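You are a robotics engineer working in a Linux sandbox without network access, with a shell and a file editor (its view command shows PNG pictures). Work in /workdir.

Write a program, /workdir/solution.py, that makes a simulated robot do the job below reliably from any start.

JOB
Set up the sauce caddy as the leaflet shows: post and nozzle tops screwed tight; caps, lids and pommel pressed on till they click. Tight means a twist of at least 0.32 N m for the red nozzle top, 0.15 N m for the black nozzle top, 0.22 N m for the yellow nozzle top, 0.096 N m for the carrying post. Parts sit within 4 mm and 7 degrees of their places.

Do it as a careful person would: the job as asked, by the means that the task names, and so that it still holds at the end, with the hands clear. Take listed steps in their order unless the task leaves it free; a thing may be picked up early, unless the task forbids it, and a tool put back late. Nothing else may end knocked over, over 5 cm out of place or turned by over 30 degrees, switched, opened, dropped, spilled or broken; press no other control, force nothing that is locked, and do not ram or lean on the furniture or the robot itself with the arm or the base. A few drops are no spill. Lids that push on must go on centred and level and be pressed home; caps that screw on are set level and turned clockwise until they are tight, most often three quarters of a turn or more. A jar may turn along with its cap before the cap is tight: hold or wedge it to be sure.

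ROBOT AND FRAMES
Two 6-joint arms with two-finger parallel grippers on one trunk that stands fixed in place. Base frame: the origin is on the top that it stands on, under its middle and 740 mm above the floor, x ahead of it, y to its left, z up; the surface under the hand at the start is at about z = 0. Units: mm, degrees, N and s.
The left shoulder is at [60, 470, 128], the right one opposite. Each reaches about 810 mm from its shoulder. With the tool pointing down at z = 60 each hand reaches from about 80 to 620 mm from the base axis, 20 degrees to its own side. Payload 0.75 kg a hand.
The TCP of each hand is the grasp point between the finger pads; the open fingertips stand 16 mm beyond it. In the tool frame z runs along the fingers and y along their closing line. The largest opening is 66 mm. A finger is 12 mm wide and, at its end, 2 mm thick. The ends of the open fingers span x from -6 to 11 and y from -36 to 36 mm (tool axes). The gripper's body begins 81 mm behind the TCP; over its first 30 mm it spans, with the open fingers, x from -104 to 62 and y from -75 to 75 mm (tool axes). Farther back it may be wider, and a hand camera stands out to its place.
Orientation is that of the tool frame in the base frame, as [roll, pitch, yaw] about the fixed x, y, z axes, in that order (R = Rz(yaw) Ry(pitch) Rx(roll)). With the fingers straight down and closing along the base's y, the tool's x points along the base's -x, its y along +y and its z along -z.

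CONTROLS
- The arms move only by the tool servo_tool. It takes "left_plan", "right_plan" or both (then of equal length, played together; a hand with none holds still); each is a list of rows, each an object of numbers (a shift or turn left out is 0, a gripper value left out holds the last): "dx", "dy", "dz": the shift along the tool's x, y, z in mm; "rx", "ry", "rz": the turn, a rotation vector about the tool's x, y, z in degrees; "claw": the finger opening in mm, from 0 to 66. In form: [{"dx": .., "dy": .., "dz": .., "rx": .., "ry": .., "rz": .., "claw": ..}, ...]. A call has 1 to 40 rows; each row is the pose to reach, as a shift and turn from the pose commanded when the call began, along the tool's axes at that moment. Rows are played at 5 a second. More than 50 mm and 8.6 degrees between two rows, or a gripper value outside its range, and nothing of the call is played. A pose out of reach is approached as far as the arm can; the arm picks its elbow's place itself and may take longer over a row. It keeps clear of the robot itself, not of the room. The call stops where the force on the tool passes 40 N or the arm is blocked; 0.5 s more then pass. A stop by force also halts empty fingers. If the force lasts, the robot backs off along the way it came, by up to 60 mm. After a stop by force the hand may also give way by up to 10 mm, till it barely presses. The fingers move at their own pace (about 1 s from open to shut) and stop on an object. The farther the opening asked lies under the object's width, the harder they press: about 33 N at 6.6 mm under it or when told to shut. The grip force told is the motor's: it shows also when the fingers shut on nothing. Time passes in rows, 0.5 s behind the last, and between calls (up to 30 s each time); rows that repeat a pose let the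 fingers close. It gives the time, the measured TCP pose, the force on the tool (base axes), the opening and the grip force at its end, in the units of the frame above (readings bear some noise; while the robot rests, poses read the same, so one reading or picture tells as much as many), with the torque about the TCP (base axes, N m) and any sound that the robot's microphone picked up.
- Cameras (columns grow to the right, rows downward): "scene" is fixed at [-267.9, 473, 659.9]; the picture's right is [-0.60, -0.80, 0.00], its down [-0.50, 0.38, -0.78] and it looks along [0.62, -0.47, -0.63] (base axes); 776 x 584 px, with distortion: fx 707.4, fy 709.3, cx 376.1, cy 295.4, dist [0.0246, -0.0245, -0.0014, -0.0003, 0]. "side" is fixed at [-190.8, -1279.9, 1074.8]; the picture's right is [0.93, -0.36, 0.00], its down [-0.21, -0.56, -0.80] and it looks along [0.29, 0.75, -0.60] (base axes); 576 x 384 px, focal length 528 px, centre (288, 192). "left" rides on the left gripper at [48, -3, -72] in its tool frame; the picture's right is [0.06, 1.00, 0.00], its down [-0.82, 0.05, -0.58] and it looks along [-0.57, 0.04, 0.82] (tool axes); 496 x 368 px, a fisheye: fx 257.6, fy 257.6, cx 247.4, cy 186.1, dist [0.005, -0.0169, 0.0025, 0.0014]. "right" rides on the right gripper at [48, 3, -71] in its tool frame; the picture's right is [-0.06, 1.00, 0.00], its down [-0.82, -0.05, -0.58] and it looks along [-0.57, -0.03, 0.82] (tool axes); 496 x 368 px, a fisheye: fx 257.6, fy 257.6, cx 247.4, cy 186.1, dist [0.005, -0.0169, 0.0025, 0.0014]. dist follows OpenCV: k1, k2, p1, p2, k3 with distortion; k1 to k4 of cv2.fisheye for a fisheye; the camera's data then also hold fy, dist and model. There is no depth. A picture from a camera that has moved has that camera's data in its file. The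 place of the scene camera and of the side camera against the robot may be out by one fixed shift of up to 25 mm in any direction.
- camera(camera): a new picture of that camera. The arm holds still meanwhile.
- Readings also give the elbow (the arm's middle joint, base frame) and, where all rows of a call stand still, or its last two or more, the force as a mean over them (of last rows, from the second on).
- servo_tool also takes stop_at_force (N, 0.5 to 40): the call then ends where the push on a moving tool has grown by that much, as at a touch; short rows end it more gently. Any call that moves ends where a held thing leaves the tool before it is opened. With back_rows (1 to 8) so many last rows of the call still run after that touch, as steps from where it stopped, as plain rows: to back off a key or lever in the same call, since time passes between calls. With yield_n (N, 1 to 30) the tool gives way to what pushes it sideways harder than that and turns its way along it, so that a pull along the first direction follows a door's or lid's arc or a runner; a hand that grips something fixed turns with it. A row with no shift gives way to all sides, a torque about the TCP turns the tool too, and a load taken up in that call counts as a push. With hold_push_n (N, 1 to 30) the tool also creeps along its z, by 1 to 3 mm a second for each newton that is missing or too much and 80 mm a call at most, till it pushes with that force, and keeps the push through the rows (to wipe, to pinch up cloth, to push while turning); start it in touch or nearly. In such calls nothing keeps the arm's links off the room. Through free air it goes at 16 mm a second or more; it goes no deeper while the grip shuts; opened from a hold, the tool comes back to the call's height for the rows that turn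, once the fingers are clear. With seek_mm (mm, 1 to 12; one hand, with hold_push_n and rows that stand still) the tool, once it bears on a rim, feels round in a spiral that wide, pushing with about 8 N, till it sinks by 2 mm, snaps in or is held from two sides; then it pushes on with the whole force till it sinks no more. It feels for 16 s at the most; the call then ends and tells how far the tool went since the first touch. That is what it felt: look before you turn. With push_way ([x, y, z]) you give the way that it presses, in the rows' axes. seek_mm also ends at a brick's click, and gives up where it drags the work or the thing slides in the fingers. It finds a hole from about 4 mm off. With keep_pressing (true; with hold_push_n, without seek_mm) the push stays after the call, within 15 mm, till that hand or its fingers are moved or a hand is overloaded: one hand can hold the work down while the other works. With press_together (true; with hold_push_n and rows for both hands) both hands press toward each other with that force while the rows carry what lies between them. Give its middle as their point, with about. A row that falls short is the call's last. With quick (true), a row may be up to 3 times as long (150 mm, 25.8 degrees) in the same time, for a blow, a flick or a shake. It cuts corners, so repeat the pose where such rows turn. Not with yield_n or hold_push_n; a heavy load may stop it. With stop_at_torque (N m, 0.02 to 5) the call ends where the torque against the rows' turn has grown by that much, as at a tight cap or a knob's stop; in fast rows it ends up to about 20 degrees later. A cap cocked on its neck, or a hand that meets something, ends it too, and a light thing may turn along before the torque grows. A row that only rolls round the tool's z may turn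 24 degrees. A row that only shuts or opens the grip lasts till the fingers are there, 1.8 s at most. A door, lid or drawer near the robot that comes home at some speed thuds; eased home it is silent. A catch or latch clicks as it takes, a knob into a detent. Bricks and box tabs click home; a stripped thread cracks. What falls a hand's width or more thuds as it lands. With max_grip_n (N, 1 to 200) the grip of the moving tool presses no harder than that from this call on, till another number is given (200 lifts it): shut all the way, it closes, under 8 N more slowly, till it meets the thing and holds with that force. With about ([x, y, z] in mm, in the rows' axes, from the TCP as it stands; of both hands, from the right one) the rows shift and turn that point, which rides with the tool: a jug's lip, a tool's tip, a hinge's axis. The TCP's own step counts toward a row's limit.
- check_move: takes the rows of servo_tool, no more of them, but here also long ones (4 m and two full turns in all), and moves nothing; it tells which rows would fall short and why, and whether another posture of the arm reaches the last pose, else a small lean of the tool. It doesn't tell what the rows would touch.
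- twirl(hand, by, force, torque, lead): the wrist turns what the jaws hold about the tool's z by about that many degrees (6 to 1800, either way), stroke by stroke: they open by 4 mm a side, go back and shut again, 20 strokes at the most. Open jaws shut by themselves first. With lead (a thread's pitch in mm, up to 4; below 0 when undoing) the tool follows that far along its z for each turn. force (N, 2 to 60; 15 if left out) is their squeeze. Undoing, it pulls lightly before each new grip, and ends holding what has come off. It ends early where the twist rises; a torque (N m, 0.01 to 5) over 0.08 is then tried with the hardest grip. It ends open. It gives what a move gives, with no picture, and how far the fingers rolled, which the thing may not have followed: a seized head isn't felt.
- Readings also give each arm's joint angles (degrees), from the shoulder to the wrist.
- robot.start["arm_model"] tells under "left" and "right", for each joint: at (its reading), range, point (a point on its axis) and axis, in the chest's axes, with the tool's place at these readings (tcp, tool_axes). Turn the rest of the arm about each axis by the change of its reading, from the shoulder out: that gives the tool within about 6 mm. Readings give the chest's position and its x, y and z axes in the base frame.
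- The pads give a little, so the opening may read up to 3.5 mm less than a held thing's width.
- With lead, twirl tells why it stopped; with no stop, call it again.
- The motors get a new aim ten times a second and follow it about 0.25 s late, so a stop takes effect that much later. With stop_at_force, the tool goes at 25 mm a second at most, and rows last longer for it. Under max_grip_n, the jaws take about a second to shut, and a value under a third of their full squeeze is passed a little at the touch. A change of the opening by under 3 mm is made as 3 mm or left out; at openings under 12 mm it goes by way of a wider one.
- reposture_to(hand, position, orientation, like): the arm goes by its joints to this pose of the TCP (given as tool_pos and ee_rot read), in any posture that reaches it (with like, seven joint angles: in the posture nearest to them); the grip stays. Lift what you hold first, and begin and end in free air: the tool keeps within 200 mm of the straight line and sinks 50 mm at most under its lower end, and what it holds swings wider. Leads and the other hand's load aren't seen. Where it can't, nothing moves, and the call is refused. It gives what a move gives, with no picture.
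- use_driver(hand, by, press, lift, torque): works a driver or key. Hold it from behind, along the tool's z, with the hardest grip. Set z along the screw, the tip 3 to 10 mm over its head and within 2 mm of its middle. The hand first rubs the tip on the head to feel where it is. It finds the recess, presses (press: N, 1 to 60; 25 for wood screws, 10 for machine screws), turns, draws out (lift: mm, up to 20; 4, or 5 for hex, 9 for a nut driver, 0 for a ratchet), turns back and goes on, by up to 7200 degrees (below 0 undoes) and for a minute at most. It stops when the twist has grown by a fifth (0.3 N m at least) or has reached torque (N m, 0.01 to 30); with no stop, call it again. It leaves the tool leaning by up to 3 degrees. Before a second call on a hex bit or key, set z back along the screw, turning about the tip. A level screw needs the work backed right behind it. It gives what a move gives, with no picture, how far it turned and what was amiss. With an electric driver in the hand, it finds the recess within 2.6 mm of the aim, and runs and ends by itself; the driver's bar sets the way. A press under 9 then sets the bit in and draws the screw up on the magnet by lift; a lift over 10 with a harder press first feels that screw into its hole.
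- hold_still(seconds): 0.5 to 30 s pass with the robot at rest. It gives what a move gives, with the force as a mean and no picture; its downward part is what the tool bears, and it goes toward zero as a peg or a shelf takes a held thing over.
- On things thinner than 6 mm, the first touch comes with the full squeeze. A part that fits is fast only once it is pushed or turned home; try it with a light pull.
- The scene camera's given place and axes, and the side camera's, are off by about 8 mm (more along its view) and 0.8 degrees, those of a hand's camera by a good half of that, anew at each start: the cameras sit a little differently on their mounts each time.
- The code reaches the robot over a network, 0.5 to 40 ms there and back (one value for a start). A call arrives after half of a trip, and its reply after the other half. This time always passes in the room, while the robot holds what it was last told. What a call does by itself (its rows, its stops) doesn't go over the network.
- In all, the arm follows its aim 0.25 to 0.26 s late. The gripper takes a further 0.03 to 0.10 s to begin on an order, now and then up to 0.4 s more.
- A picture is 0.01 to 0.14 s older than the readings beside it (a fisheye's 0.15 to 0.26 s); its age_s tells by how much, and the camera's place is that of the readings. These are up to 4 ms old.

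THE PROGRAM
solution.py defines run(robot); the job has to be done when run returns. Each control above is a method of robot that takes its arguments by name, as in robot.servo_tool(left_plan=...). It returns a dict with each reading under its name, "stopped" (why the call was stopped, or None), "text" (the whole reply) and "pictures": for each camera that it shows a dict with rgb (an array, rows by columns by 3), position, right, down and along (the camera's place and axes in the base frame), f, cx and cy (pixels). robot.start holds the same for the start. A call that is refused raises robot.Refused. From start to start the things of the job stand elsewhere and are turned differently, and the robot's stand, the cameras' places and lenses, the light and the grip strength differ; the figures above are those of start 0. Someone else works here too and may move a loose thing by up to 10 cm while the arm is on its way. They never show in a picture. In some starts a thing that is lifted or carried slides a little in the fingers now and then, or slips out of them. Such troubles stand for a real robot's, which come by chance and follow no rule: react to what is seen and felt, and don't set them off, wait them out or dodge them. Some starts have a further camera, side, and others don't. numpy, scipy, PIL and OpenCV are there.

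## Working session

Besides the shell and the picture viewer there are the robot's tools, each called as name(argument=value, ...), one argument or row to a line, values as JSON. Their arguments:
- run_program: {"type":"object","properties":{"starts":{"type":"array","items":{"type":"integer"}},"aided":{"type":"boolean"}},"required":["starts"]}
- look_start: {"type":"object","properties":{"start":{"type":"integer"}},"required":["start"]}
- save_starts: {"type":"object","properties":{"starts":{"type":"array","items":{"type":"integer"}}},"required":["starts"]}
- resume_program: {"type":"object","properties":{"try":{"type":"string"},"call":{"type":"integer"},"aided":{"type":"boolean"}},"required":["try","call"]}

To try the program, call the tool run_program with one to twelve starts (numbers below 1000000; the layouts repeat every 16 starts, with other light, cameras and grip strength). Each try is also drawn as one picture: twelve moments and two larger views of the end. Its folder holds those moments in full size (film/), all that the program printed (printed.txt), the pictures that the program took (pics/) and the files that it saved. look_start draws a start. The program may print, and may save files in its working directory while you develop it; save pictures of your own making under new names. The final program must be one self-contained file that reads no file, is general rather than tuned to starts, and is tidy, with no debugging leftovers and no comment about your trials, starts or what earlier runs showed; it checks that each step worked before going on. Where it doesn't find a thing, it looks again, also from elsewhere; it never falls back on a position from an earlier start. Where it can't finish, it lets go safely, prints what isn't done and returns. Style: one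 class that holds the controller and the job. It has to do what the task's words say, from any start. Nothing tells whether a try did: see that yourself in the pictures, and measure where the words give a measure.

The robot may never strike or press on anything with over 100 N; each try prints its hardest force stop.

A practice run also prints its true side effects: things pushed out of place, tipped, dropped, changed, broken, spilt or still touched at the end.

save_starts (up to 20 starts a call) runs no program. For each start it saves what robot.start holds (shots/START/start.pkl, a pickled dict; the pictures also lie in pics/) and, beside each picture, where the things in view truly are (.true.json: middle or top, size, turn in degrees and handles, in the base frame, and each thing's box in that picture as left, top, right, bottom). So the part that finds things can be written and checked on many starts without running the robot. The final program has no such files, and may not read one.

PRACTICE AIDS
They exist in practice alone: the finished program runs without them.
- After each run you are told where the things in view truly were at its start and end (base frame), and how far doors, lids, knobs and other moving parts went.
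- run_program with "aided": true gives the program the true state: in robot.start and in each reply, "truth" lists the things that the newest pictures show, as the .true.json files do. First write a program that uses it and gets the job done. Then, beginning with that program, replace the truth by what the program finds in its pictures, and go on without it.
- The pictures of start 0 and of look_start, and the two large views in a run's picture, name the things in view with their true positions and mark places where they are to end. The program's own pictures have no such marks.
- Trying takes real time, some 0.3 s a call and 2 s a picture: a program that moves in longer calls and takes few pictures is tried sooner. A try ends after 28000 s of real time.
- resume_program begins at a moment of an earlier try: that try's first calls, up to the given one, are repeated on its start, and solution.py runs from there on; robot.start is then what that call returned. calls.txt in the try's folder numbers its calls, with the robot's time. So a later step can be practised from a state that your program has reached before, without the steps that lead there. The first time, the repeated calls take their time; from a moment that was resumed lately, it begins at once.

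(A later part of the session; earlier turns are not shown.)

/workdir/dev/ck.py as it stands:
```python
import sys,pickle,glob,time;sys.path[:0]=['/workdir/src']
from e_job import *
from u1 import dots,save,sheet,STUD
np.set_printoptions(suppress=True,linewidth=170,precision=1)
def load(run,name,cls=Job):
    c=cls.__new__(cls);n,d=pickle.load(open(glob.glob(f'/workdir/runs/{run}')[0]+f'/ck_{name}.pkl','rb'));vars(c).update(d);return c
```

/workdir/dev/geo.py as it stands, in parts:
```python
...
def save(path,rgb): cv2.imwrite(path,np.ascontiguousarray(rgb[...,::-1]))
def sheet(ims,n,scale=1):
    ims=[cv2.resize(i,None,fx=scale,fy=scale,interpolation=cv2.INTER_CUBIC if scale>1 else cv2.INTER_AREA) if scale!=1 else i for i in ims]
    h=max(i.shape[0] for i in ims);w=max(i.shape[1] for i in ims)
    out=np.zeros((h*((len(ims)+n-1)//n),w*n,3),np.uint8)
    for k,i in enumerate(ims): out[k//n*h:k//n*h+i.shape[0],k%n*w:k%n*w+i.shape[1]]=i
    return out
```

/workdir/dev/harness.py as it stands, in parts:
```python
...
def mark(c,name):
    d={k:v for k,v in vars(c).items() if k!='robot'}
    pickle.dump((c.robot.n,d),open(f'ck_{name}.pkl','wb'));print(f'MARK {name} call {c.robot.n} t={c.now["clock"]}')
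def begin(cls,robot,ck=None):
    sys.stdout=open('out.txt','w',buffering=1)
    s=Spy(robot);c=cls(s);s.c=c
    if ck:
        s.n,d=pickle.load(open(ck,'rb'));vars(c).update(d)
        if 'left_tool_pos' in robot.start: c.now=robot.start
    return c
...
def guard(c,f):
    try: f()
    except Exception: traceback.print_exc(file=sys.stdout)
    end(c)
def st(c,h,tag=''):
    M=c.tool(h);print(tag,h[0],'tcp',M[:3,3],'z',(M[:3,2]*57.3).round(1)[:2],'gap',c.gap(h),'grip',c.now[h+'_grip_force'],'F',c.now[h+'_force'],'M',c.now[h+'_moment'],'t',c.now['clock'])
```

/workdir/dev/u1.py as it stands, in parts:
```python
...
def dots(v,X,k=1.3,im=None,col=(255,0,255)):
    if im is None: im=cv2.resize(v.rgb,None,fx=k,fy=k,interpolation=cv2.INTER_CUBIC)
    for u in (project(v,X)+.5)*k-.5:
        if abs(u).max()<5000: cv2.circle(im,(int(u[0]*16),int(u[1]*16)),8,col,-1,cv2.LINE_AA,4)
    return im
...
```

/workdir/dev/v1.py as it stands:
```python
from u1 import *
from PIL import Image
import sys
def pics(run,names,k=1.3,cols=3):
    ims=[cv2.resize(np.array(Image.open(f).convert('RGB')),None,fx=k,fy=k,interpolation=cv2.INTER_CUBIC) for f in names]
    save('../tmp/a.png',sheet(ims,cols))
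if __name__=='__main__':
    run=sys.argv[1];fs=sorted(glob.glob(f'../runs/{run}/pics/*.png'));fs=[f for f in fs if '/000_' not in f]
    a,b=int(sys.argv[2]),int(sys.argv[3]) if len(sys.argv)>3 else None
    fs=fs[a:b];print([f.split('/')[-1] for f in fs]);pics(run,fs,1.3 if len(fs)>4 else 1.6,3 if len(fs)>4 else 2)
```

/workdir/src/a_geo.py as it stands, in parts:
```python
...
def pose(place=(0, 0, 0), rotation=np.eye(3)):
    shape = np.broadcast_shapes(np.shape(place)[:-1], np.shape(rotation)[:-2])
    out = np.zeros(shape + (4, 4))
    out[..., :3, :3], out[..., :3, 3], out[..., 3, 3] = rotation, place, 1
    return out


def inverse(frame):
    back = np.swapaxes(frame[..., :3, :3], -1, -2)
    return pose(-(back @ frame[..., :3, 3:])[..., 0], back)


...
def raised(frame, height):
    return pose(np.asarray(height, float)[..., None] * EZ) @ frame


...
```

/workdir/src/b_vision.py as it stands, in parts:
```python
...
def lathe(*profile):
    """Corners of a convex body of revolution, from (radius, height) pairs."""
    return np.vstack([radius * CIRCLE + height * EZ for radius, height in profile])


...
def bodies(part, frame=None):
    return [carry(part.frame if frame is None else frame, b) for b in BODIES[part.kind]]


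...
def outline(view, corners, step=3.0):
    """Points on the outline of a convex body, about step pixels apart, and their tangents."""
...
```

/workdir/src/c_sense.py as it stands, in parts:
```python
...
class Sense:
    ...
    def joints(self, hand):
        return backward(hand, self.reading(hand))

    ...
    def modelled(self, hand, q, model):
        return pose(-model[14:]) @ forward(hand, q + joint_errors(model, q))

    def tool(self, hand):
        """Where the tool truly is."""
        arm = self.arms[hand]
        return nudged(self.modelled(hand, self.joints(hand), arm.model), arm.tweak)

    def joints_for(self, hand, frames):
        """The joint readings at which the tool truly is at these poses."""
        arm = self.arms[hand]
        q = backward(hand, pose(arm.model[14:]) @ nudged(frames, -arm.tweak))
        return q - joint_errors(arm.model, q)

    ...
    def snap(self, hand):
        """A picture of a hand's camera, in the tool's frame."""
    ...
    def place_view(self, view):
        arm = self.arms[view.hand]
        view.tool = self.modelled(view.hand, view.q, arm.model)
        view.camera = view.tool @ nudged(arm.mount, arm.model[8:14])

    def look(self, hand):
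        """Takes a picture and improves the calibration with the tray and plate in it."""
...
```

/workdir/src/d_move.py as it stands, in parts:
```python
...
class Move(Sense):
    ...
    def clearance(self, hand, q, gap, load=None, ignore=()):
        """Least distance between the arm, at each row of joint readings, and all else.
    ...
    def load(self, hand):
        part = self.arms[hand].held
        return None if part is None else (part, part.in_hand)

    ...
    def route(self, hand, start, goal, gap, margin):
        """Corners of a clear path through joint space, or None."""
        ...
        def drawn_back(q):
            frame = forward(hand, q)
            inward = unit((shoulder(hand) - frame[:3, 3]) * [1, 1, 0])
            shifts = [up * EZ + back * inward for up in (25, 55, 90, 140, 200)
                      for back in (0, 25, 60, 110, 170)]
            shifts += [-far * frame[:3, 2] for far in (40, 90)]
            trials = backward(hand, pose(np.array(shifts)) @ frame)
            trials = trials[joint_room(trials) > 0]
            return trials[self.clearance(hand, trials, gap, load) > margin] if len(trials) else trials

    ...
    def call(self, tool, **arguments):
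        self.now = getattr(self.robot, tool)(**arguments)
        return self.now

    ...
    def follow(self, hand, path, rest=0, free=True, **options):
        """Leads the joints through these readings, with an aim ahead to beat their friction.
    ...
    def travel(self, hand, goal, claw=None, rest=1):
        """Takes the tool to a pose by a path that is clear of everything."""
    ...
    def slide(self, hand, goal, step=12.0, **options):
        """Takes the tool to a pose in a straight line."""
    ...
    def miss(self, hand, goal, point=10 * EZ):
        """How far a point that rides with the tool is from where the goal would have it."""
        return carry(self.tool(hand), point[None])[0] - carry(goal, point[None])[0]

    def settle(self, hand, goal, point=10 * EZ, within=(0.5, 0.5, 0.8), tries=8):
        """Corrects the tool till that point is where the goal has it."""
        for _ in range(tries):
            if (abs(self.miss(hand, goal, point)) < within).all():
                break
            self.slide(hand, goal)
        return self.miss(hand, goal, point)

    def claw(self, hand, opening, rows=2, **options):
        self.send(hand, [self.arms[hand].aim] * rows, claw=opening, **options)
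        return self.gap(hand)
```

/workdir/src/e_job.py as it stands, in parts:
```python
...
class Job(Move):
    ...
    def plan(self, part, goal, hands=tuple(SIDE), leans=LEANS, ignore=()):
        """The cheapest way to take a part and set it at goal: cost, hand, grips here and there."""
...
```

```bash
cd /workdir/runs; cat 013_start4/out.txt 013_start12/out.txt
```

```text
MARK survey call 28 t=47.2
l arr [0.1 0.1 0.9] [0.01, 0.0, -0.24, 0.18, 0.21, 0.02] [-0.4 -0.8 -0.5] [-0.2  0.4 -1.9] [-0.4  0.4 -0.4] [-0.1  0.4  1.7] [ 0.  -0.6 -4.6] [ 0.1 -0.2  4.1] [ 1.  -0.7  2.9] 
l arr [ 0.7 -0.1 -0.7] [0.08, -0.52, 0.83, -0.12, -0.38, -0.01] [-0.3  0.4  0.1] [-0.5  0.8 -2.8] [ 0.6 -0.1  0.6] [0.8 1.4 0.7] [-0.2 -0.9 -0.8] [-1.5  0.2 -1.4] [0.7 0.7 0.8] 
l arr [-0.5 -1.8 -1.5] [-0.1, -0.7, 0.58, -0.03, -0.03, 0.18] [1.1 1.1 0.1] [1.5 0.1 0.4] [-0.   0.8  1. ] [-0.1 -0.4  0.8] [-0.2 -0.3  0.1] [-0.5  0.1 -2.6] [-0.1  0.7  1.3] 
l arr [ 0.8  0.  -1.7] [0.23, -0.6, 0.37, -0.12, -0.16, 0.28] [0.5 0.7 2.1] [-1.  -0.3 -1. ] [-1.2 -0.7 -1.5] [-0.3  0.3 -1. ] [-0.2  0.5  0.3] [0.4 0.3 0.3] [0.4 0.4 0.2] 
l arr [-0.2  0.3 -0.4] [-0.06, -0.18, -0.19, 0.14, 0.16, -0.42] [-0.7 -0.7  1.7] [ 0.4  0.4 -0.3] [ 1.1 -1.  -1.2] [ 0.2  0.6 -1.8] [-0.3  0.4  1.3] [ 0.3 -0.5 -1.2] [-0.5 -0.9 -1.1] 
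l arr [1.1 1.1 0.8] [0.08, -0.29, -0.07, 0.14, -0.03, 0.22] [-0.4 -0.9  1.3] [ 0.2 -0.6  0.6] [-1.3 -0.6 -0.1] [ 0.2 -0.2 -0.1] [0.4 0.4 0. ] [-0.7 -0.3  0.2] [ 1.2 -0.6 -0.1] 
r arr [-1.6  1.7  0.4] [0.02, -0.48, 0.42, -0.27, -0.23, 0.28] [ 2.  -0.6  0.5] [ 0.6  0.3 -0.6] [-0.4 -0.8 -0.5] [-0.6 -0.9 -0.2] [0.  0.5 0.4] [-0.5  1.  -0.1] [-0.2  0.7 -0.2] 
r arr [-0.5 -1.  -2. ] [-0.0, -0.15, -0.38, 0.21, 0.33, -0.11] [0.1 1.6 2. ] [-0.9 -0.1 -0.7] [ 0.6 -0.8 -0.3] [-0.2 -0.2 -0.9] [-0.9  0.2  0.3] [ 0.1  1.2 -0.7] [-0.7 -0.2  0.2] 
r arr [ 0.5  0.6 -0.2] [0.05, -0.43, 0.28, -0.13, -0.21, 0.18] [-1.   0.7  0.4] [ 0.  -0.9 -1.4] [ 0.8 -0.2 -0.5] [0.2 0.6 1.3] [ 0.6 -0.7 -1.8] [-0.8 -0.8 -0.2] [0.1 1.3 1.5] 
r arr [1.7 1.2 0.3] [0.04, -0.58, 0.5, 0.01, -0.15, -0.28] [-0.7 -0.4  0.4] [-1.2 -1.  -1.3] [ 0.6  0.2 -0.6] [ 0.3 -1.   2.3] [-0.6  1.8 -1. ] [ 0.5  0.  -0.8] [ 1.2 -0.6 -0. ] 
r arr [-1.7 -0.3 -1.5] [0.01, -0.47, -0.02, -0.16, -0.17, 0.03] [1.2 0.7 1.9] [-0.3  0.7 -0.4] [-0.3 -0.5 -0.1] [ 1.2  1.6 -0.2] [-1.7 -0.4 -0.6] [-0.5  0.3  0.6] [1.  0.6 0.5] 
r arr [-0.5 -1.9 -1. ] [-0.02, -0.4, 0.27, 0.07, -0.46, 0.1] [0.  1.3 0.7] [ 0.9 -0.1 -1.8] [-1.  -0.6 -0.3] [ 0.4 -0.8  0.4] [-0.2 -0.1  0.3] [0.2 0.4 0.2] [ 0.1 -0.6 -1.3] 
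r arr [-1.6  3.2 -0.1] [-0.35, -0.62, 0.42, -0.06, -0.11, -0.48] [ 2.2 -1.4  0.7] [-0.1  0.5 -1.6] [-1.5 -2.6 -1.2] [-0.5  0.3  1.8] [ 0.7  0.  -1.4] [0.2 0.4 0. ] [-0.9  0.3  0.1] 
MARK end call 134 t=162.9
MARK survey call 28 t=47.3
l arr [ 1.5 -0.1 -1.8] [0.15, -0.6, 0.62, 0.17, -0.24, 0.1] [-0.7  1.3 -1.6] [-0.2 -1.3  0.5] [-1.  -1.3  4.9] [-0.8  1.2 -2.8] [ 0.  -0.   0.8] [ 1.7 -0.1  0.1] [-0.5  0.7 -3. ] 
l arr [-0.6 -0.5 -0.9] [-0.08, -0.26, -0.13, 0.12, 0.2, -0.31] [-1.   0.3  1.7] [ 0.8  0.2 -0.9] [ 0.6 -0.4 -1.3] [ 0.1  0.7 -1. ] [-0.6  0.6  1.5] [-0.1 -0.1  0.5] [ 0.3 -0.5 -0.1] 
l arr [-0.8  0.2 -1.7] [-0.02, -0.28, -0.16, -0.01, -0.08, 0.12] [ 0.8 -0.1 -1.1] [-0.8 -0.5  1.9] [-0.   0.2  0.6] [ 0.3 -0.  -0.9] [ 0.2 -0.4 -1.3] [-0.8  0.1  2.5] [-0.3 -0.1 -1.8] 
l arr [2.  0.  0.4] [0.07, -0.2, -0.01, 0.24, 0.05, 0.32] [-0.  -1.4 -1. ] [-0.5  0.5 -0.2] [-0.5 -0.   0.1] [0.8 0.5 0.6] [-1.4 -1.6  0.7] [ 0.1  0.2 -2. ] [-0.4  1.1 -0.2] 
l arr [-0.4  0.  -0.6] [-0.05, -0.09, -0.35, 0.18, 0.35, -0.19] [-0.3  0.6  1.9] [ 0.2 -0.3 -0.9] [-0.8 -0.1 -1.6] [-0.2 -0.  -0. ] [0.3 0.3 0.2] [ 0.7 -1.3  0.1] [-1.5  0.3 -0.7] 
l arr [ 1.4  0.7 -1.3] [0.02, -0.45, 0.02, 0.27, -0.07, 0.05] [ 0.8 -1.   2.3] [-0.2 -0.7 -0.8] [0.3 0.9 0.4] [-2.1  2.  -1.5] [ 0.6 -1.1 -0.5] [-0.4  0.7 -2.1] [-0.4 -0.1  2.9] 
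r arr [-1.  -1.3  2.6] [-0.09, 0.19, -0.53, -0.01, -0.07, 0.05] [ 0.  -0.2 -4.4] [0.9 1.5 6.4] [0.4 0.8 0.7] [-0.5 -0.5  0.9] [ 0.1  0.2 -1.9] [-0.   0.1  1.3] [ 0.3  0.3 -1.7] 
r arr [-0.  -1.  -5.1] [0.07, -0.48, -0.01, -0.15, -0.15, -0.28] [-0.  -0.3  1.4] [-0.8  0.8 -2.5] [-0.1  0.2  1.9] [ 0.5 -1.6 -3.7] [-0.4  1.6  4.4] [-0.2 -0.8  0. ] [ 1.5 -0.3  2.3] 
r arr [-0.5  2.  -1.9] [-0.05, -0.74, 0.48, -0.19, -0.46, 0.2] [-0.1 -1.6  1.1] [-0.5  0.8  1.2] [0.6 0.6 0.4] [ 1.3 -0.4 -0.4] [-0.9  1.  -0.5] [ 1.  -0.1 -0.7] [-0.1 -1.1  0.2] 
r arr [-1.2  0.5 -1.3] [-0.11, -0.36, -0.02, -0.16, -0.02, -0.35] [ 0.5 -1.5  0.6] [ 1.5  0.2 -1. ] [-0.8  0.4 -0.8] [-0.6 -0.3  1. ] [ 0.4 -1.2 -1.9] [-0.4  0.3  0.1] [-0.1  0.8 -0.3] 
r arr [1.3 1.  0.9] [-0.02, -0.39, 0.37, -0.04, -0.11, -0.05] [-0.8 -2.8 -1. ] [ 0.6 -0.1 -0.2] [-0.1  0.7  0.2] [-0.4  0.6 -1.4] [-0.4  0.7  2.7] [ 0.2 -0.7 -0.3] [-0.7 -0.1 -0.2] 
r arr [-0.2 -0.1 -1.4] [-0.07, -0.46, 0.06, 0.01, -0.45, 0.18] [1.  0.7 1.9] [0.4 0.1 0.8] [-1.6  0.2 -3.4] [ 0.9 -0.4  0.9] [ 0.6 -0.2  0.9] [-0.4  0.9  0.3] [ 0.3 -1.5 -0.9] 
r arr [0.5 3.2 0.4] [-0.04, -0.65, 0.72, -0.23, -0.22, 0.0] [-1.  -2.5  0.2] [0.3 0.6 0.3] [-2.2 -1.  -2.8] [-0.1  0.8  1.8] [-0.3 -0.1 -1.1] [ 0.6  0.2 -0.3] [0.9 0.5 2. ] 
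MARK end call 134 t=161.6
```

```bash
cd /workdir
cat > solution.py <<'E'
import sys; sys.path[:0]=['/workdir/src','/workdir/dev']
from e_job import *
from harness import *
def run(robot):
    c=begin(Job,robot,'/workdir/runs/013_start4/ck_survey.pkl')
    def f():
        p=c.parts['post'];goal=pose([0,0,12.])
        cost,h,g0,g1=c.plan(p,goal,leans=(0,));print(cost,h,(p.frame@g0).round(2),(goal@g1).round(2))
        T0=p.frame@g0
        c.travel(h,raised(T0,15),claw=50);c.look(h);st(c,h)
        c.slide(h,T0,4)
        print(c.settle(h,T0,within=(.5,.5,1.5)));c.look(h);print(c.claw(h,0));st(c,h)
        p.in_hand=inverse(c.tool(h))@p.frame;c.arms[h].held=p
        c.slide(h,raised(T0,15),free=False,rest=1);st(c,h);c.look(h);mark(c,'held')
        T1=goal@g1@inverse(g0)@inverse(p.in_hand)
        c.travel(h,raised(T1,30));c.look(h);st(c,h);c.T1=T1;c.h=h
        foot=p.in_hand[:3,3]
        c.slide(h,raised(T1,19),3);print(c.settle(h,raised(T1,19),foot,within=(.5,.5,1.5)));c.look(h);st(c,h);mark(c,'over')
    guard(c,f)
E
```

```text
(no output)
```

resume_program(
  try="013_start4",
  call=28,
)

```text
start 4: the program ran to its end; ended at 47 s after 0 calls; force stops 0; side effects: none; picture: runs/014_start4/film.png
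truly, at the start (base frame, mm): red squeeze bottle middle [456.0, 384.0, 57.0], turned 64.0 degrees; black squeeze bottle middle [407.0, 295.0, 66.0], turned -90.0 degrees; yellow squeeze bottle middle [223.0, 368.0, 57.0], turned 129.0 degrees; green relish pot middle [385.0, -294.0, 31.0], turned 19.0 degrees; relish spoon middle [427.0, 60.0, 60.0], turned -90.0 degrees; orange relish pot middle [209.0, -277.0, 31.0], turned 119.0 degrees; relish spoon middle [427.0, 10.0, 60.0], turned -90.0 degrees; blue relish pot middle [298.0, -287.0, 31.0], turned 21.0 degrees; relish spoon middle [427.0, -40.0, 60.0], turned -90.0 degrees; red nozzle top middle [381.0, 209.0, 31.0], turned 64.0 degrees; red tip cap middle [193.0, 155.0, 16.0], turned 167.0 degrees; black nozzle top middle [207.0, 239.0, 31.0], turned -56.0 degrees; black tip cap middle [419.0, 130.0, 16.0], turned 92.0 degrees; yellow nozzle top middle [317.0, 218.0, 31.0], turned -90.0 degrees; yellow tip cap middle [438.0, 176.0, 16.0], turned 1.0 degrees; green pot lid middle [227.0, -375.0, 15.0], turned -90.0 degrees
truly, at the end (base frame, mm): red squeeze bottle middle [456.0, 384.0, 57.0], turned 64.0 degrees; black squeeze bottle middle [407.0, 295.0, 66.0], turned -90.0 degrees; yellow squeeze bottle middle [223.0, 368.0, 57.0], turned 129.0 degrees; green relish pot middle [385.0, -294.0, 31.0], turned 19.0 degrees; relish spoon middle [427.0, 60.0, 60.0], turned -90.0 degrees; orange relish pot middle [209.0, -277.0, 31.0], turned 119.0 degrees; relish spoon middle [427.0, 10.0, 60.0], turned -90.0 degrees; blue relish pot middle [298.0, -287.0, 31.0], turned 21.0 degrees; relish spoon middle [427.0, -40.0, 60.0], turned -90.0 degrees; red nozzle top middle [381.0, 209.0, 31.0], turned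 64.0 degrees; red tip cap middle [193.0, 155.0, 16.0], turned 167.0 degrees; black nozzle top middle [207.0, 239.0, 31.0], turned -56.0 degrees; black tip cap middle [419.0, 130.0, 16.0], turned 92.0 degrees; yellow nozzle top middle [317.0, 218.0, 31.0], turned -90.0 degrees; yellow tip cap middle [438.0, 176.0, 16.0], turned 1.0 degrees; green pot lid middle [227.0, -375.0, 15.0], turned -90.0 degrees
```

```bash
cd /workdir/runs; cat 014_start4/out.txt; cat 014_start4/calls.txt | tail -5; cat 014_start4/printed.txt; tail -3 013_start4/calls.txt
```

```text
1.4211991959870767 right [[ -0.7   0.7   0.  150.3]
 [  0.7   0.7   0.  -55.4]
 [  0.    0.   -1.  127.5]
 [  0.    0.    0.    1. ]] [[ -0.9   0.5   0.    0.4]
 [  0.5   0.9   0.   -0.2]
 [  0.    0.   -1.  130.5]
 [  0.    0.    0.    1. ]]
Traceback (most recent call last):
  File "/workdir/dev/harness.py", line 28, in guard
    try: f()
         ~^^
  File "solution.py", line 10, in f
    c.travel(h,raised(T0,15),claw=50);c.look(h);st(c,h)
    ~~~~~~~~^^^^^^^^^^^^^^^^^^^^^^^^^
  File "/workdir/src/d_move.py", line 244, in travel
    raise Trouble('no clear way for the arm')
d_move.Trouble: no clear way for the arm
MARK end call 28 t=47.2
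24 39.1 s servo_tool
25 39.1 s camera
26 41.2 s servo_tool
27 41.2 s camera
28 47.2 s servo_tool
132 159.4 s servo_tool
133 160.1 s servo_tool
134 162.9 s servo_tool
```

```bash
cd /workdir/src; python - <<'E'
s=open('d_move.py').read()
s=s.replace("""            shifts += [-far * frame[:3, 2] for far in (40, 90)]
""","""            shifts += [-far * frame[:3, 2] for far in (40, 90)]
            shifts += [far * frame[:3, 0] * [1, 1, 0] for far in (-70, -30, 30, 70)]
""")
open('d_move.py','w').write(s)
E
cd ../dev; cat > v4.py <<'E'
from ck import *
c=load('013_start4','survey');p=c.parts['post'];goal=pose([0,0,12.])
cost,h,g0,g1=c.plan(p,goal,leans=(0,));T0=raised(p.frame@g0,15)
q=c.joints_for(h,T0);print(c.clearance(h,q[None],66))
for m in (14,8,3):
    t=time.time();r=c.route(h,c.joints(h),q,66,m);print(m,r and [c.modelled(h,x,c.arms[h].model)[:3,3] for x in r],time.time()-t)
for up in (0,20,40,60):
    q2=c.joints_for(h,raised(T0,up));print(up,c.clearance(h,q2[None],66))
for dx in (-70,-50,-30,-15,15,30,50,70):
    q2=c.joints_for(h,T0@pose([dx,0,0]));print(dx,c.clearance(h,q2[None],66))
E
python v4.py
```

```text
[24.]
14 [array([ -71.6, -247. ,  288.8]), array([102.1,  -5.2, 142.5]), array([150.4, -55.4, 142.5])] 0.862987756729126
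8 [array([102.1,  -5.2, 142.5]), array([150.4, -55.4, 142.5])] 0.2630584239959717
3 [array([102.1,  -5.2, 142.5]), array([150.4, -55.4, 142.5])] 0.3653104305267334
0 [24.]
20 [8.5]
40 [-7.4]
60 [-18.3]
-70 [21.4]
-50 [21.5]
-30 [22.]
-15 [25.1]
15 [26.]
30 [18.9]
50 [16.9]
70 [20.5]
```

resume_program(
  try="013_start4",
  call=28,
)

```text
start 4: the program ran to its end; ended at 65 s after 19 calls; force stops 0; side effects: caddy post is still touched; picture: runs/015_start4/film.png
truly, at the start (base frame, mm): red squeeze bottle middle [456.0, 384.0, 57.0], turned 64.0 degrees; black squeeze bottle middle [407.0, 295.0, 66.0], turned -90.0 degrees; yellow squeeze bottle middle [223.0, 368.0, 57.0], turned 129.0 degrees; green relish pot middle [385.0, -294.0, 31.0], turned 19.0 degrees; relish spoon middle [427.0, 60.0, 60.0], turned -90.0 degrees; orange relish pot middle [209.0, -277.0, 31.0], turned 119.0 degrees; relish spoon middle [427.0, 10.0, 60.0], turned -90.0 degrees; blue relish pot middle [298.0, -287.0, 31.0], turned 21.0 degrees; relish spoon middle [427.0, -40.0, 60.0], turned -90.0 degrees; red nozzle top middle [381.0, 209.0, 31.0], turned 64.0 degrees; red tip cap middle [193.0, 155.0, 16.0], turned 167.0 degrees; black nozzle top middle [207.0, 239.0, 31.0], turned -56.0 degrees; black tip cap middle [419.0, 130.0, 16.0], turned 92.0 degrees; yellow nozzle top middle [317.0, 218.0, 31.0], turned -90.0 degrees; yellow tip cap middle [438.0, 176.0, 16.0], turned 1.0 degrees; green pot lid middle [227.0, -375.0, 15.0], turned -90.0 degrees
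truly, at the end (base frame, mm): red squeeze bottle middle [456.0, 384.0, 57.0], turned 64.0 degrees; black squeeze bottle middle [407.0, 295.0, 66.0], turned -90.0 degrees; yellow squeeze bottle middle [223.0, 368.0, 57.0], turned 129.0 degrees; green relish pot middle [385.0, -294.0, 31.0], turned 19.0 degrees; relish spoon middle [427.0, 60.0, 60.0], turned -90.0 degrees; orange relish pot middle [209.0, -277.0, 31.0], turned 119.0 degrees; relish spoon middle [427.0, 10.0, 60.0], turned -90.0 degrees; blue relish pot middle [298.0, -287.0, 31.0], turned 21.0 degrees; relish spoon middle [427.0, -40.0, 60.0], turned -90.0 degrees; red nozzle top middle [381.0, 209.0, 31.0], turned 64.0 degrees; red tip cap middle [191.0, 156.0, 16.0], turned 150.0 degrees; black nozzle top middle [207.0, 239.0, 31.0], turned -56.0 degrees; black tip cap middle [418.0, 132.0, 16.0], turned 114.0 degrees; yellow nozzle top middle [317.0, 218.0, 31.0], turned -90.0 degrees; yellow tip cap middle [439.0, 178.0, 16.0], turned 68.0 degrees; green pot lid middle [227.0, -375.0, 15.0], turned -90.0 degrees
```

```bash
cd /workdir/runs; cat 015_start4/out.txt; cd ../dev; python v1.py 015_start4 -4
```

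```text
1.4211991959870767 right [[ -0.7   0.7   0.  150.3]
 [  0.7   0.7   0.  -55.4]
 [  0.    0.   -1.  127.5]
 [  0.    0.    0.    1. ]] [[ -0.9   0.5   0.    0.4]
 [  0.5   0.9   0.   -0.2]
 [  0.    0.   -1.  130.5]
 [  0.    0.    0.    1. ]]
 r tcp [153.3 -54.7 142.8] z [-0.2 -0.2] gap 49.9 grip 0.1 F [16.2, 17.2, 3.9] M [-0.26, 0.23, -0.01] t 51.0
[ 0.1 -0.2 -0.3]
16.6
 r tcp [151.5 -55.8 127.6] z [0.2 0.1] gap 16.6 grip 32.6 F [-12.2, -12.6, 0.1] M [0.23, -0.1, 0.01] t 54.6
 r tcp [150.5 -55.4 140.6] z [ 0.  -0.1] gap 16.6 grip 33.5 F [-1.0, -0.9, -8.0] M [0.28, -0.21, -0.01] t 55.7
MARK held call 36 t=55.7
 r tcp [ -2.   -0.8 159.5] z [-0.  -0.2] gap 16.6 grip 33.1 F [7.9, 17.5, 1.8] M [-0.31, 0.1, 0.08] t 58.9
[ 0.3  0.1 -0.3]
 r tcp [  1.7  -0.7 149.2] z [0.2 0.2] gap 16.6 grip 32.5 F [-6.5, -11.8, -4.5] M [-0.29, 0.02, -0.02] t 65.4
MARK over call 47 t=65.4
MARK end call 47 t=65.4
['043_right.png', '046_right.png', '049_right.png', '059_right.png']
```

View /workdir/tmp/a.png

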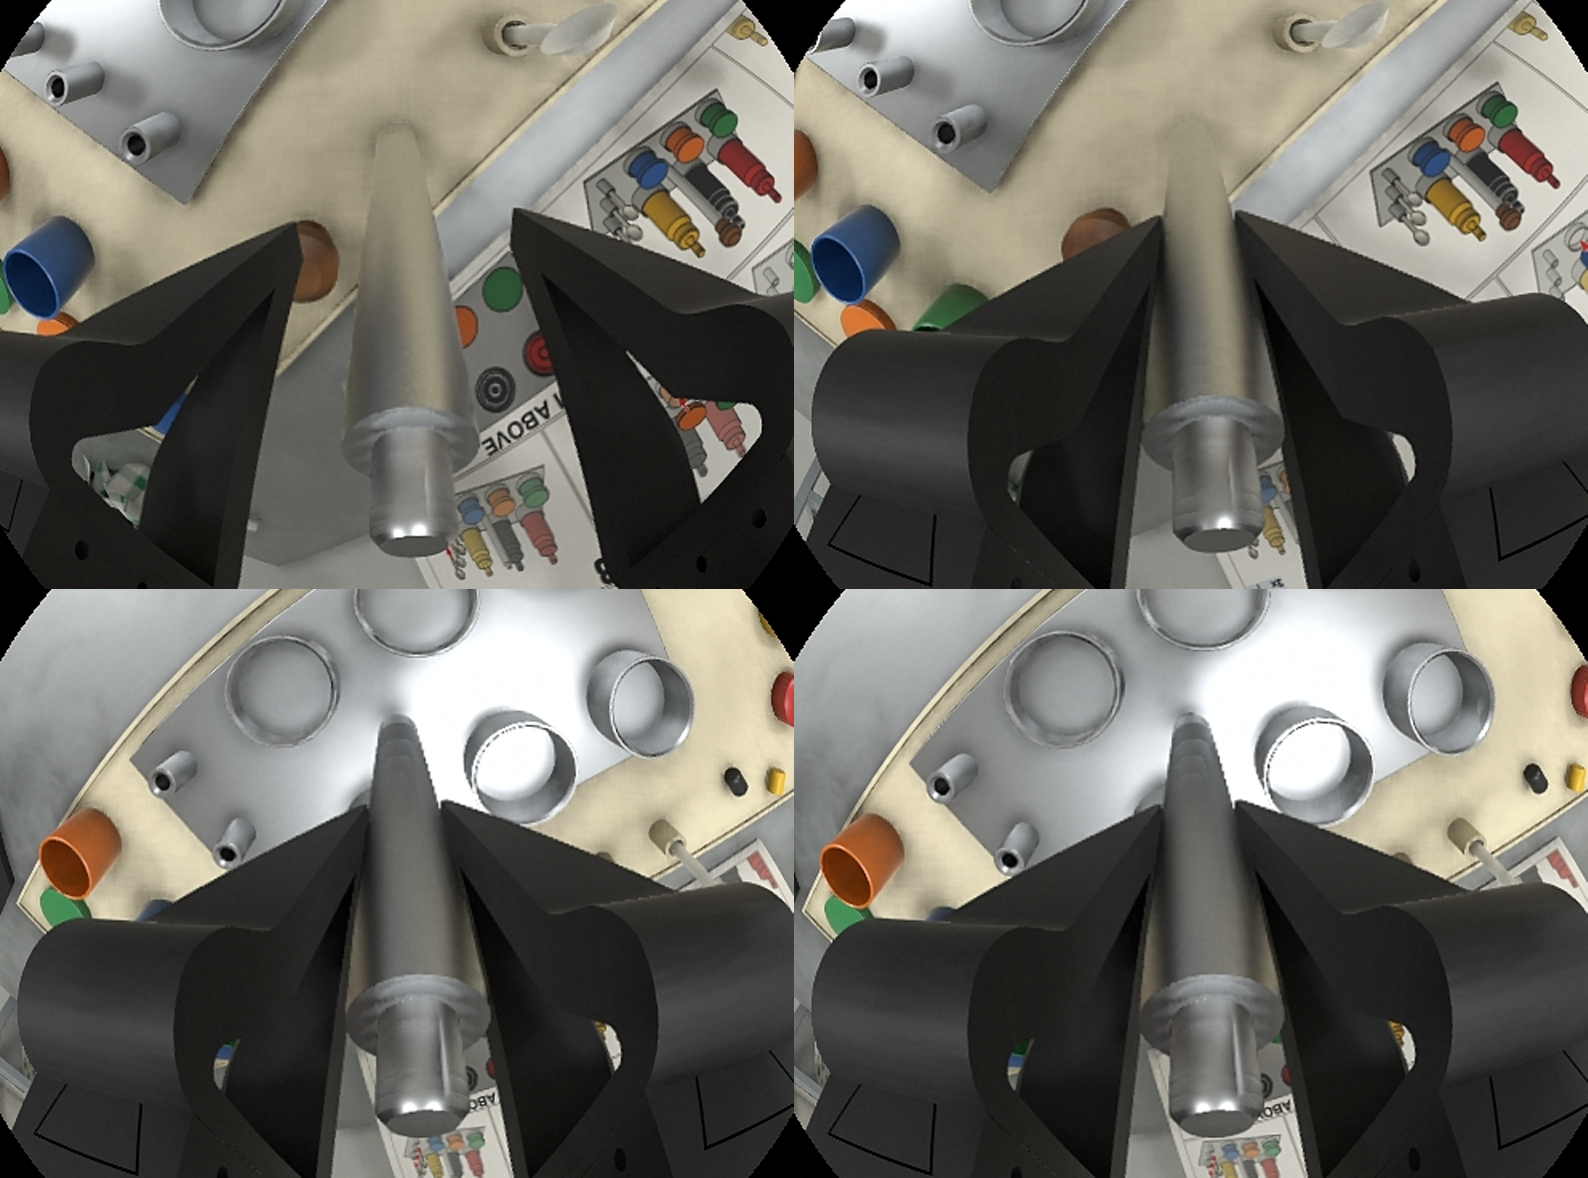

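```bash
cd /workdir/dev; cat >> ck.py <<'E'
class Cam:
    def camera(s,camera): return s.r
def views(run,c,which=None):
    "views of a run's log, placed with c's calibration"
    D=pickle.load(open(f'/workdir/runs/{run}/log.pkl','rb'));c.robot=Cam();V=[];now=c.now
    for e in D['log']:
        if e['name']=='camera' and e['k']['camera'] in SIDE:
            c.robot.r=e['r'];c.now=e['last'];v=c.snap(e['k']['camera']);c.place_view(v);v.n=e['n'];v.gain=c.gains[v.hand];V.append(v)
    c.now=now;return V
def fixt():
    return [lathe((r,top-.01),(r,top))+[x,y,0] for x,y,r,top in FIXTURES]
def draw(v,B,k=1.6,step=5,im=None,col=(255,0,255)):
    return dots(v,np.vstack([outline(v,b,step)[0] for b in B]),k,im,col)
def show(ims,cols=2): save('/workdir/tmp/a.png',sheet(ims,cols))
E
cat > v4.py <<'E'
from ck import *
c=load('015_start4','end');p=c.parts['post'];V=views('015_start4',c)
show([draw(v,bodies(p,p.frame if i==0 else v.tool@p.in_hand)+fixt()+[TRAY,PLATE]) for i,v in enumerate([V[1],V[2],V[3],V[4]])])
E
python v4.py; cd ..; cat > solution.py <<'E'
import sys; sys.path[:0]=['/workdir/src','/workdir/dev']
from e_job import *
from harness import *
def run(robot):
    c=begin(Job,robot,'/workdir/runs/015_start4/ck_over.pkl')
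    def f():
        h=c.h;T1=c.T1;p=c.parts['post'];foot=p.in_hand[:3,3]
        for z in (15,12,9,6,3,0,-3):
            q=c.joints_for(h,raised(T1,z));c.follow(h,[q],free=False);print(z,c.miss(h,T1,foot),end='');st(c,h)
        c.look(h);mark(c,'down')
        for i in range(2):
            c.call('twirl',hand=h,by=360,force=15,torque=0.13,lead=1.5);print(c.miss(h,T1,foot),end='');st(c,h);c.look(h)
    guard(c,f)
E
```

```text
(no output)
```

View /workdir/tmp/a.png

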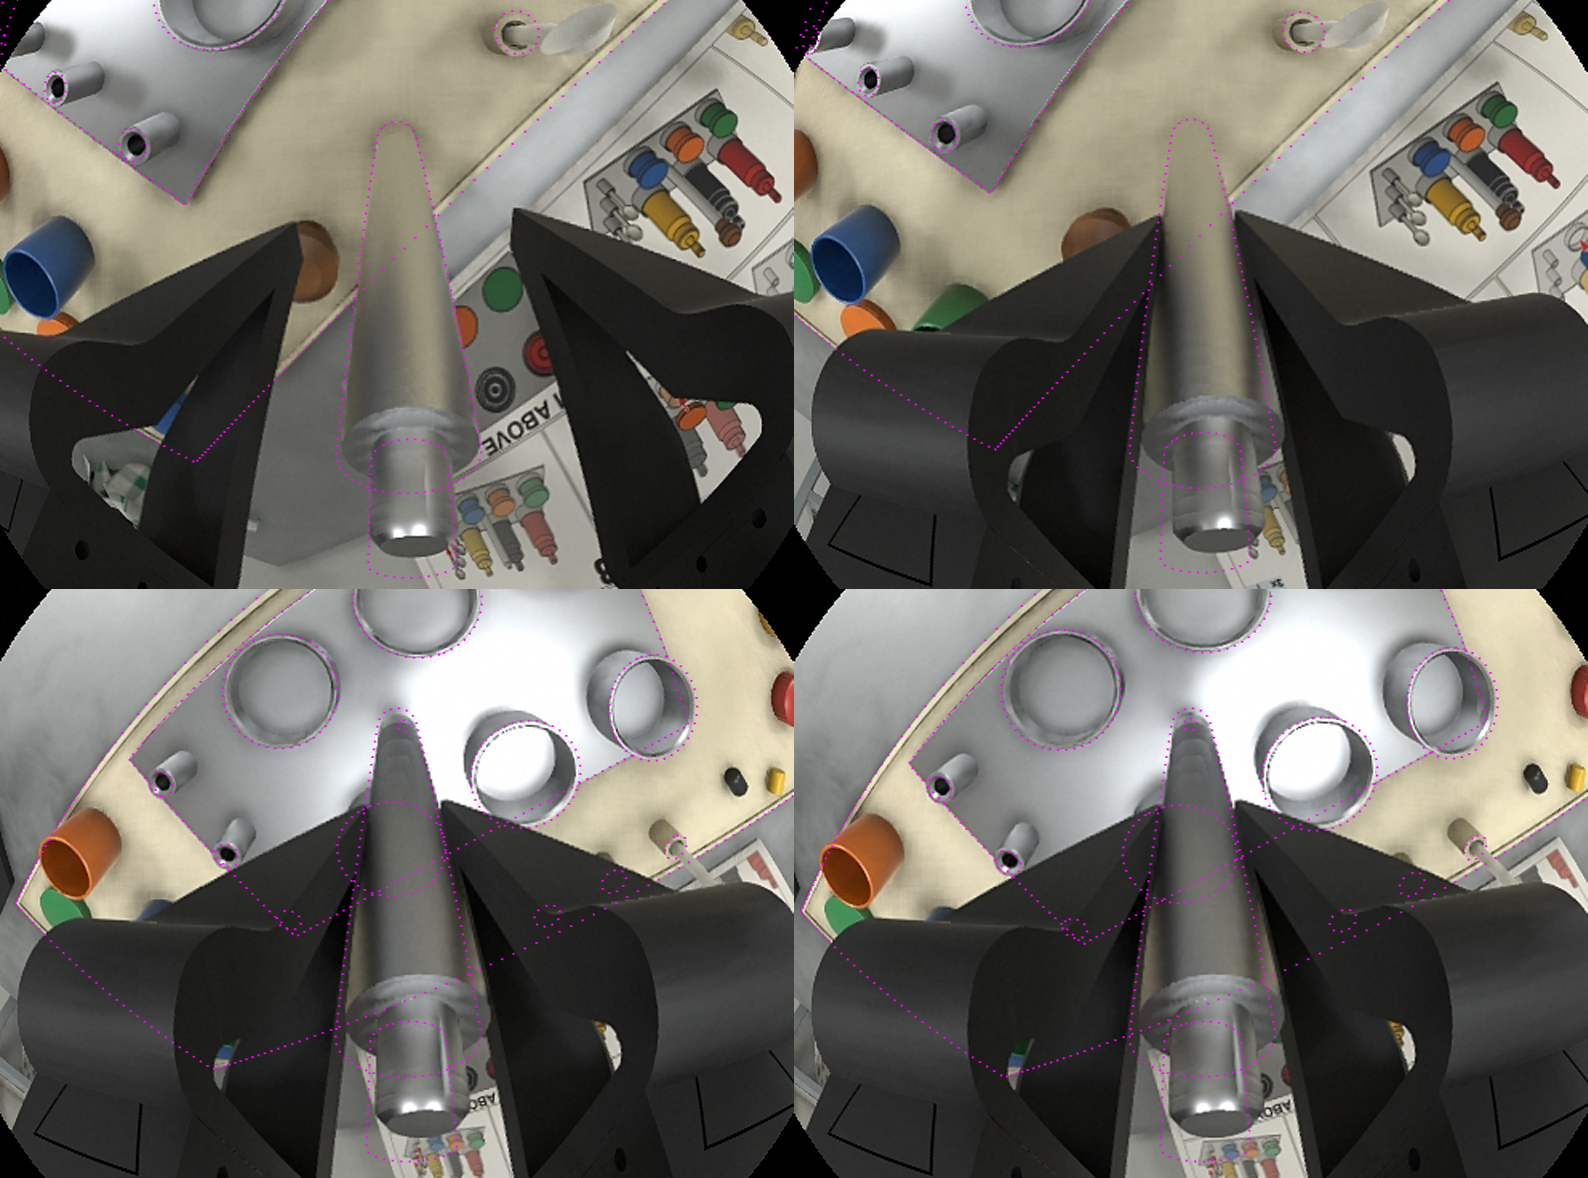

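resume_program(
  try="015_start4",
  call=47,
)

```text
start 4: the program ran to its end; ended at 92 s after 12 calls; force stops 0; side effects: none; picture: runs/016_start4/film.png
truly, at the start (base frame, mm): red squeeze bottle middle [456.0, 384.0, 57.0], turned 64.0 degrees; black squeeze bottle middle [407.0, 295.0, 66.0], turned -90.0 degrees; yellow squeeze bottle middle [223.0, 368.0, 57.0], turned 129.0 degrees; green relish pot middle [385.0, -294.0, 31.0], turned 19.0 degrees; relish spoon middle [427.0, 60.0, 60.0], turned -90.0 degrees; orange relish pot middle [209.0, -277.0, 31.0], turned 119.0 degrees; relish spoon middle [427.0, 10.0, 60.0], turned -90.0 degrees; blue relish pot middle [298.0, -287.0, 31.0], turned 21.0 degrees; relish spoon middle [427.0, -40.0, 60.0], turned -90.0 degrees; red nozzle top middle [381.0, 209.0, 31.0], turned 64.0 degrees; red tip cap middle [193.0, 155.0, 16.0], turned 167.0 degrees; black nozzle top middle [207.0, 239.0, 31.0], turned -56.0 degrees; black tip cap middle [419.0, 130.0, 16.0], turned 92.0 degrees; yellow nozzle top middle [317.0, 218.0, 31.0], turned -90.0 degrees; yellow tip cap middle [438.0, 176.0, 16.0], turned 1.0 degrees; green pot lid middle [227.0, -375.0, 15.0], turned -90.0 degrees
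truly, at the end (base frame, mm): red squeeze bottle middle [456.0, 384.0, 57.0], turned 64.0 degrees; black squeeze bottle middle [407.0, 295.0, 66.0], turned -90.0 degrees; yellow squeeze bottle middle [223.0, 368.0, 57.0], turned 129.0 degrees; green relish pot middle [385.0, -294.0, 31.0], turned 19.0 degrees; relish spoon middle [427.0, 60.0, 60.0], turned -90.0 degrees; orange relish pot middle [209.0, -277.0, 31.0], turned 119.0 degrees; relish spoon middle [427.0, 10.0, 60.0], turned -90.0 degrees; blue relish pot middle [298.0, -287.0, 31.0], turned 21.0 degrees; relish spoon middle [427.0, -40.0, 60.0], turned -90.0 degrees; red nozzle top middle [381.0, 209.0, 31.0], turned 64.0 degrees; red tip cap middle [191.0, 156.0, 16.0], turned 150.0 degrees; black nozzle top middle [207.0, 239.0, 31.0], turned -56.0 degrees; black tip cap middle [418.0, 132.0, 16.0], turned 114.0 degrees; yellow nozzle top middle [317.0, 218.0, 31.0], turned -90.0 degrees; yellow tip cap middle [439.0, 178.0, 16.0], turned 68.0 degrees; green pot lid middle [227.0, -375.0, 15.0], turned -90.0 degrees
```

```bash
cd /workdir/runs; cat 016_start4/out.txt; head -3 016_start4/calls.txt; tail -3 016_start4/calls.txt
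```

```text
15 [ 0.5  2.8 16.7] r tcp [  1.9   1.3 147.3] z [0.3 0.6] gap 16.6 grip 33.4 F [1.1, 0.3, 7.0] M [-0.2, 0.19, -0.05] t 66.2
12 [ 0.7  3.4 16.7] r tcp [  2.    1.7 147.3] z [0.3 0.7] gap 16.6 grip 33.1 F [2.8, 5.9, 11.2] M [-0.46, 0.33, -0.02] t 66.9
9 [ 1.7  4.8 16.5] r tcp [  2.4   2.2 147.1] z [0.6 1.2] gap 16.6 grip 32.6 F [3.7, 7.4, 15.5] M [-0.49, 0.44, -0.04] t 67.7
6 [ 2.2  5.9 16.6] r tcp [  2.8   2.7 147.1] z [0.7 1.5] gap 16.6 grip 33.2 F [3.2, 7.3, 17.3] M [-0.59, 0.49, 0.0] t 68.4
3 [ 2.6  6.5 16.5] r tcp [  2.8   2.7 147. ] z [0.8 1.7] gap 16.6 grip 33.1 F [4.1, 5.9, 19.6] M [-0.58, 0.45, -0.04] t 69.1
0 [ 3.3  7.7 16.4] r tcp [  3.1   3.2 146.9] z [1.  2.1] gap 17.0 grip 32.9 F [2.9, 5.8, 22.5] M [-0.66, 0.5, -0.07] t 69.8
-3 [ 3.9  9.  16. ] r tcp [  3.2   3.9 146.4] z [1.2 2.4] gap 17.0 grip 33.2 F [2.1, 4.9, 24.7] M [-0.56, 0.52, -0.03] t 70.6
MARK down call 55 t=70.6
   [56 twirl] fingers rolled: 60.0 | strokes: 1 | stopped: the grip shut on nothing
[3.3 5.3 7. ] r tcp [  3.5   2.6 137.5] z [-0.1  0.4] gap 0.0 grip 18.4 F [2.1, 2.9, 2.6] M [-0.14, 0.19, 0.01] t 89.9
   [58 twirl] fingers rolled: 0.0 | strokes: 0 | stopped: the jaws are shut, and hold nothing
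[3.1 5.  6.8] r tcp [  3.3   2.5 137.3] z [-0.1  0.3] gap 0.0 grip 18.7 F [0.9, 2.7, 2.3] M [-0.13, 0.14, 0.01] t 92.0
MARK end call 59 t=92.0
1 0.8 s reposture_to
2 2.3 s servo_tool
3 3.1 s reposture_to
57 89.9 s camera
58 92.0 s twirl
59 92.0 s camera
```

```bash
cd /workdir/dev; cat > v4.py <<'E'
from ck import *
from PIL import Image
c=load('016_start4','down');p=c.parts['post'];V=views('016_start4',c)
ims=[draw(v,bodies(p,v.tool@p.in_hand)+fixt()+[TRAY,PLATE]) for i,v in enumerate(V[:2])]
fs=sorted(glob.glob('../runs/016_start4/film/*'));print(fs)
ims+=[cv2.resize(np.array(Image.open(f).convert('RGB')),ims[0].shape[1::-1]) for f in (fs[3],fs[6])]
show(ims)
E
python v4.py
```

```text
['../runs/016_start4/film/00_41s.png', '../runs/016_start4/film/01_47s.png', '../runs/016_start4/film/02_47s.png', '../runs/016_start4/film/03_52s.png', '../runs/016_start4/film/04_59s.png', '../runs/016_start4/film/05_59s.png', '../runs/016_start4/film/06_64s.png', '../runs/016_start4/film/07_64s.png', '../runs/016_start4/film/08_69s.png', '../runs/016_start4/film/09_90s.png', '../runs/016_start4/film/10_90s.png', '../runs/016_start4/film/11_92s.png']
```

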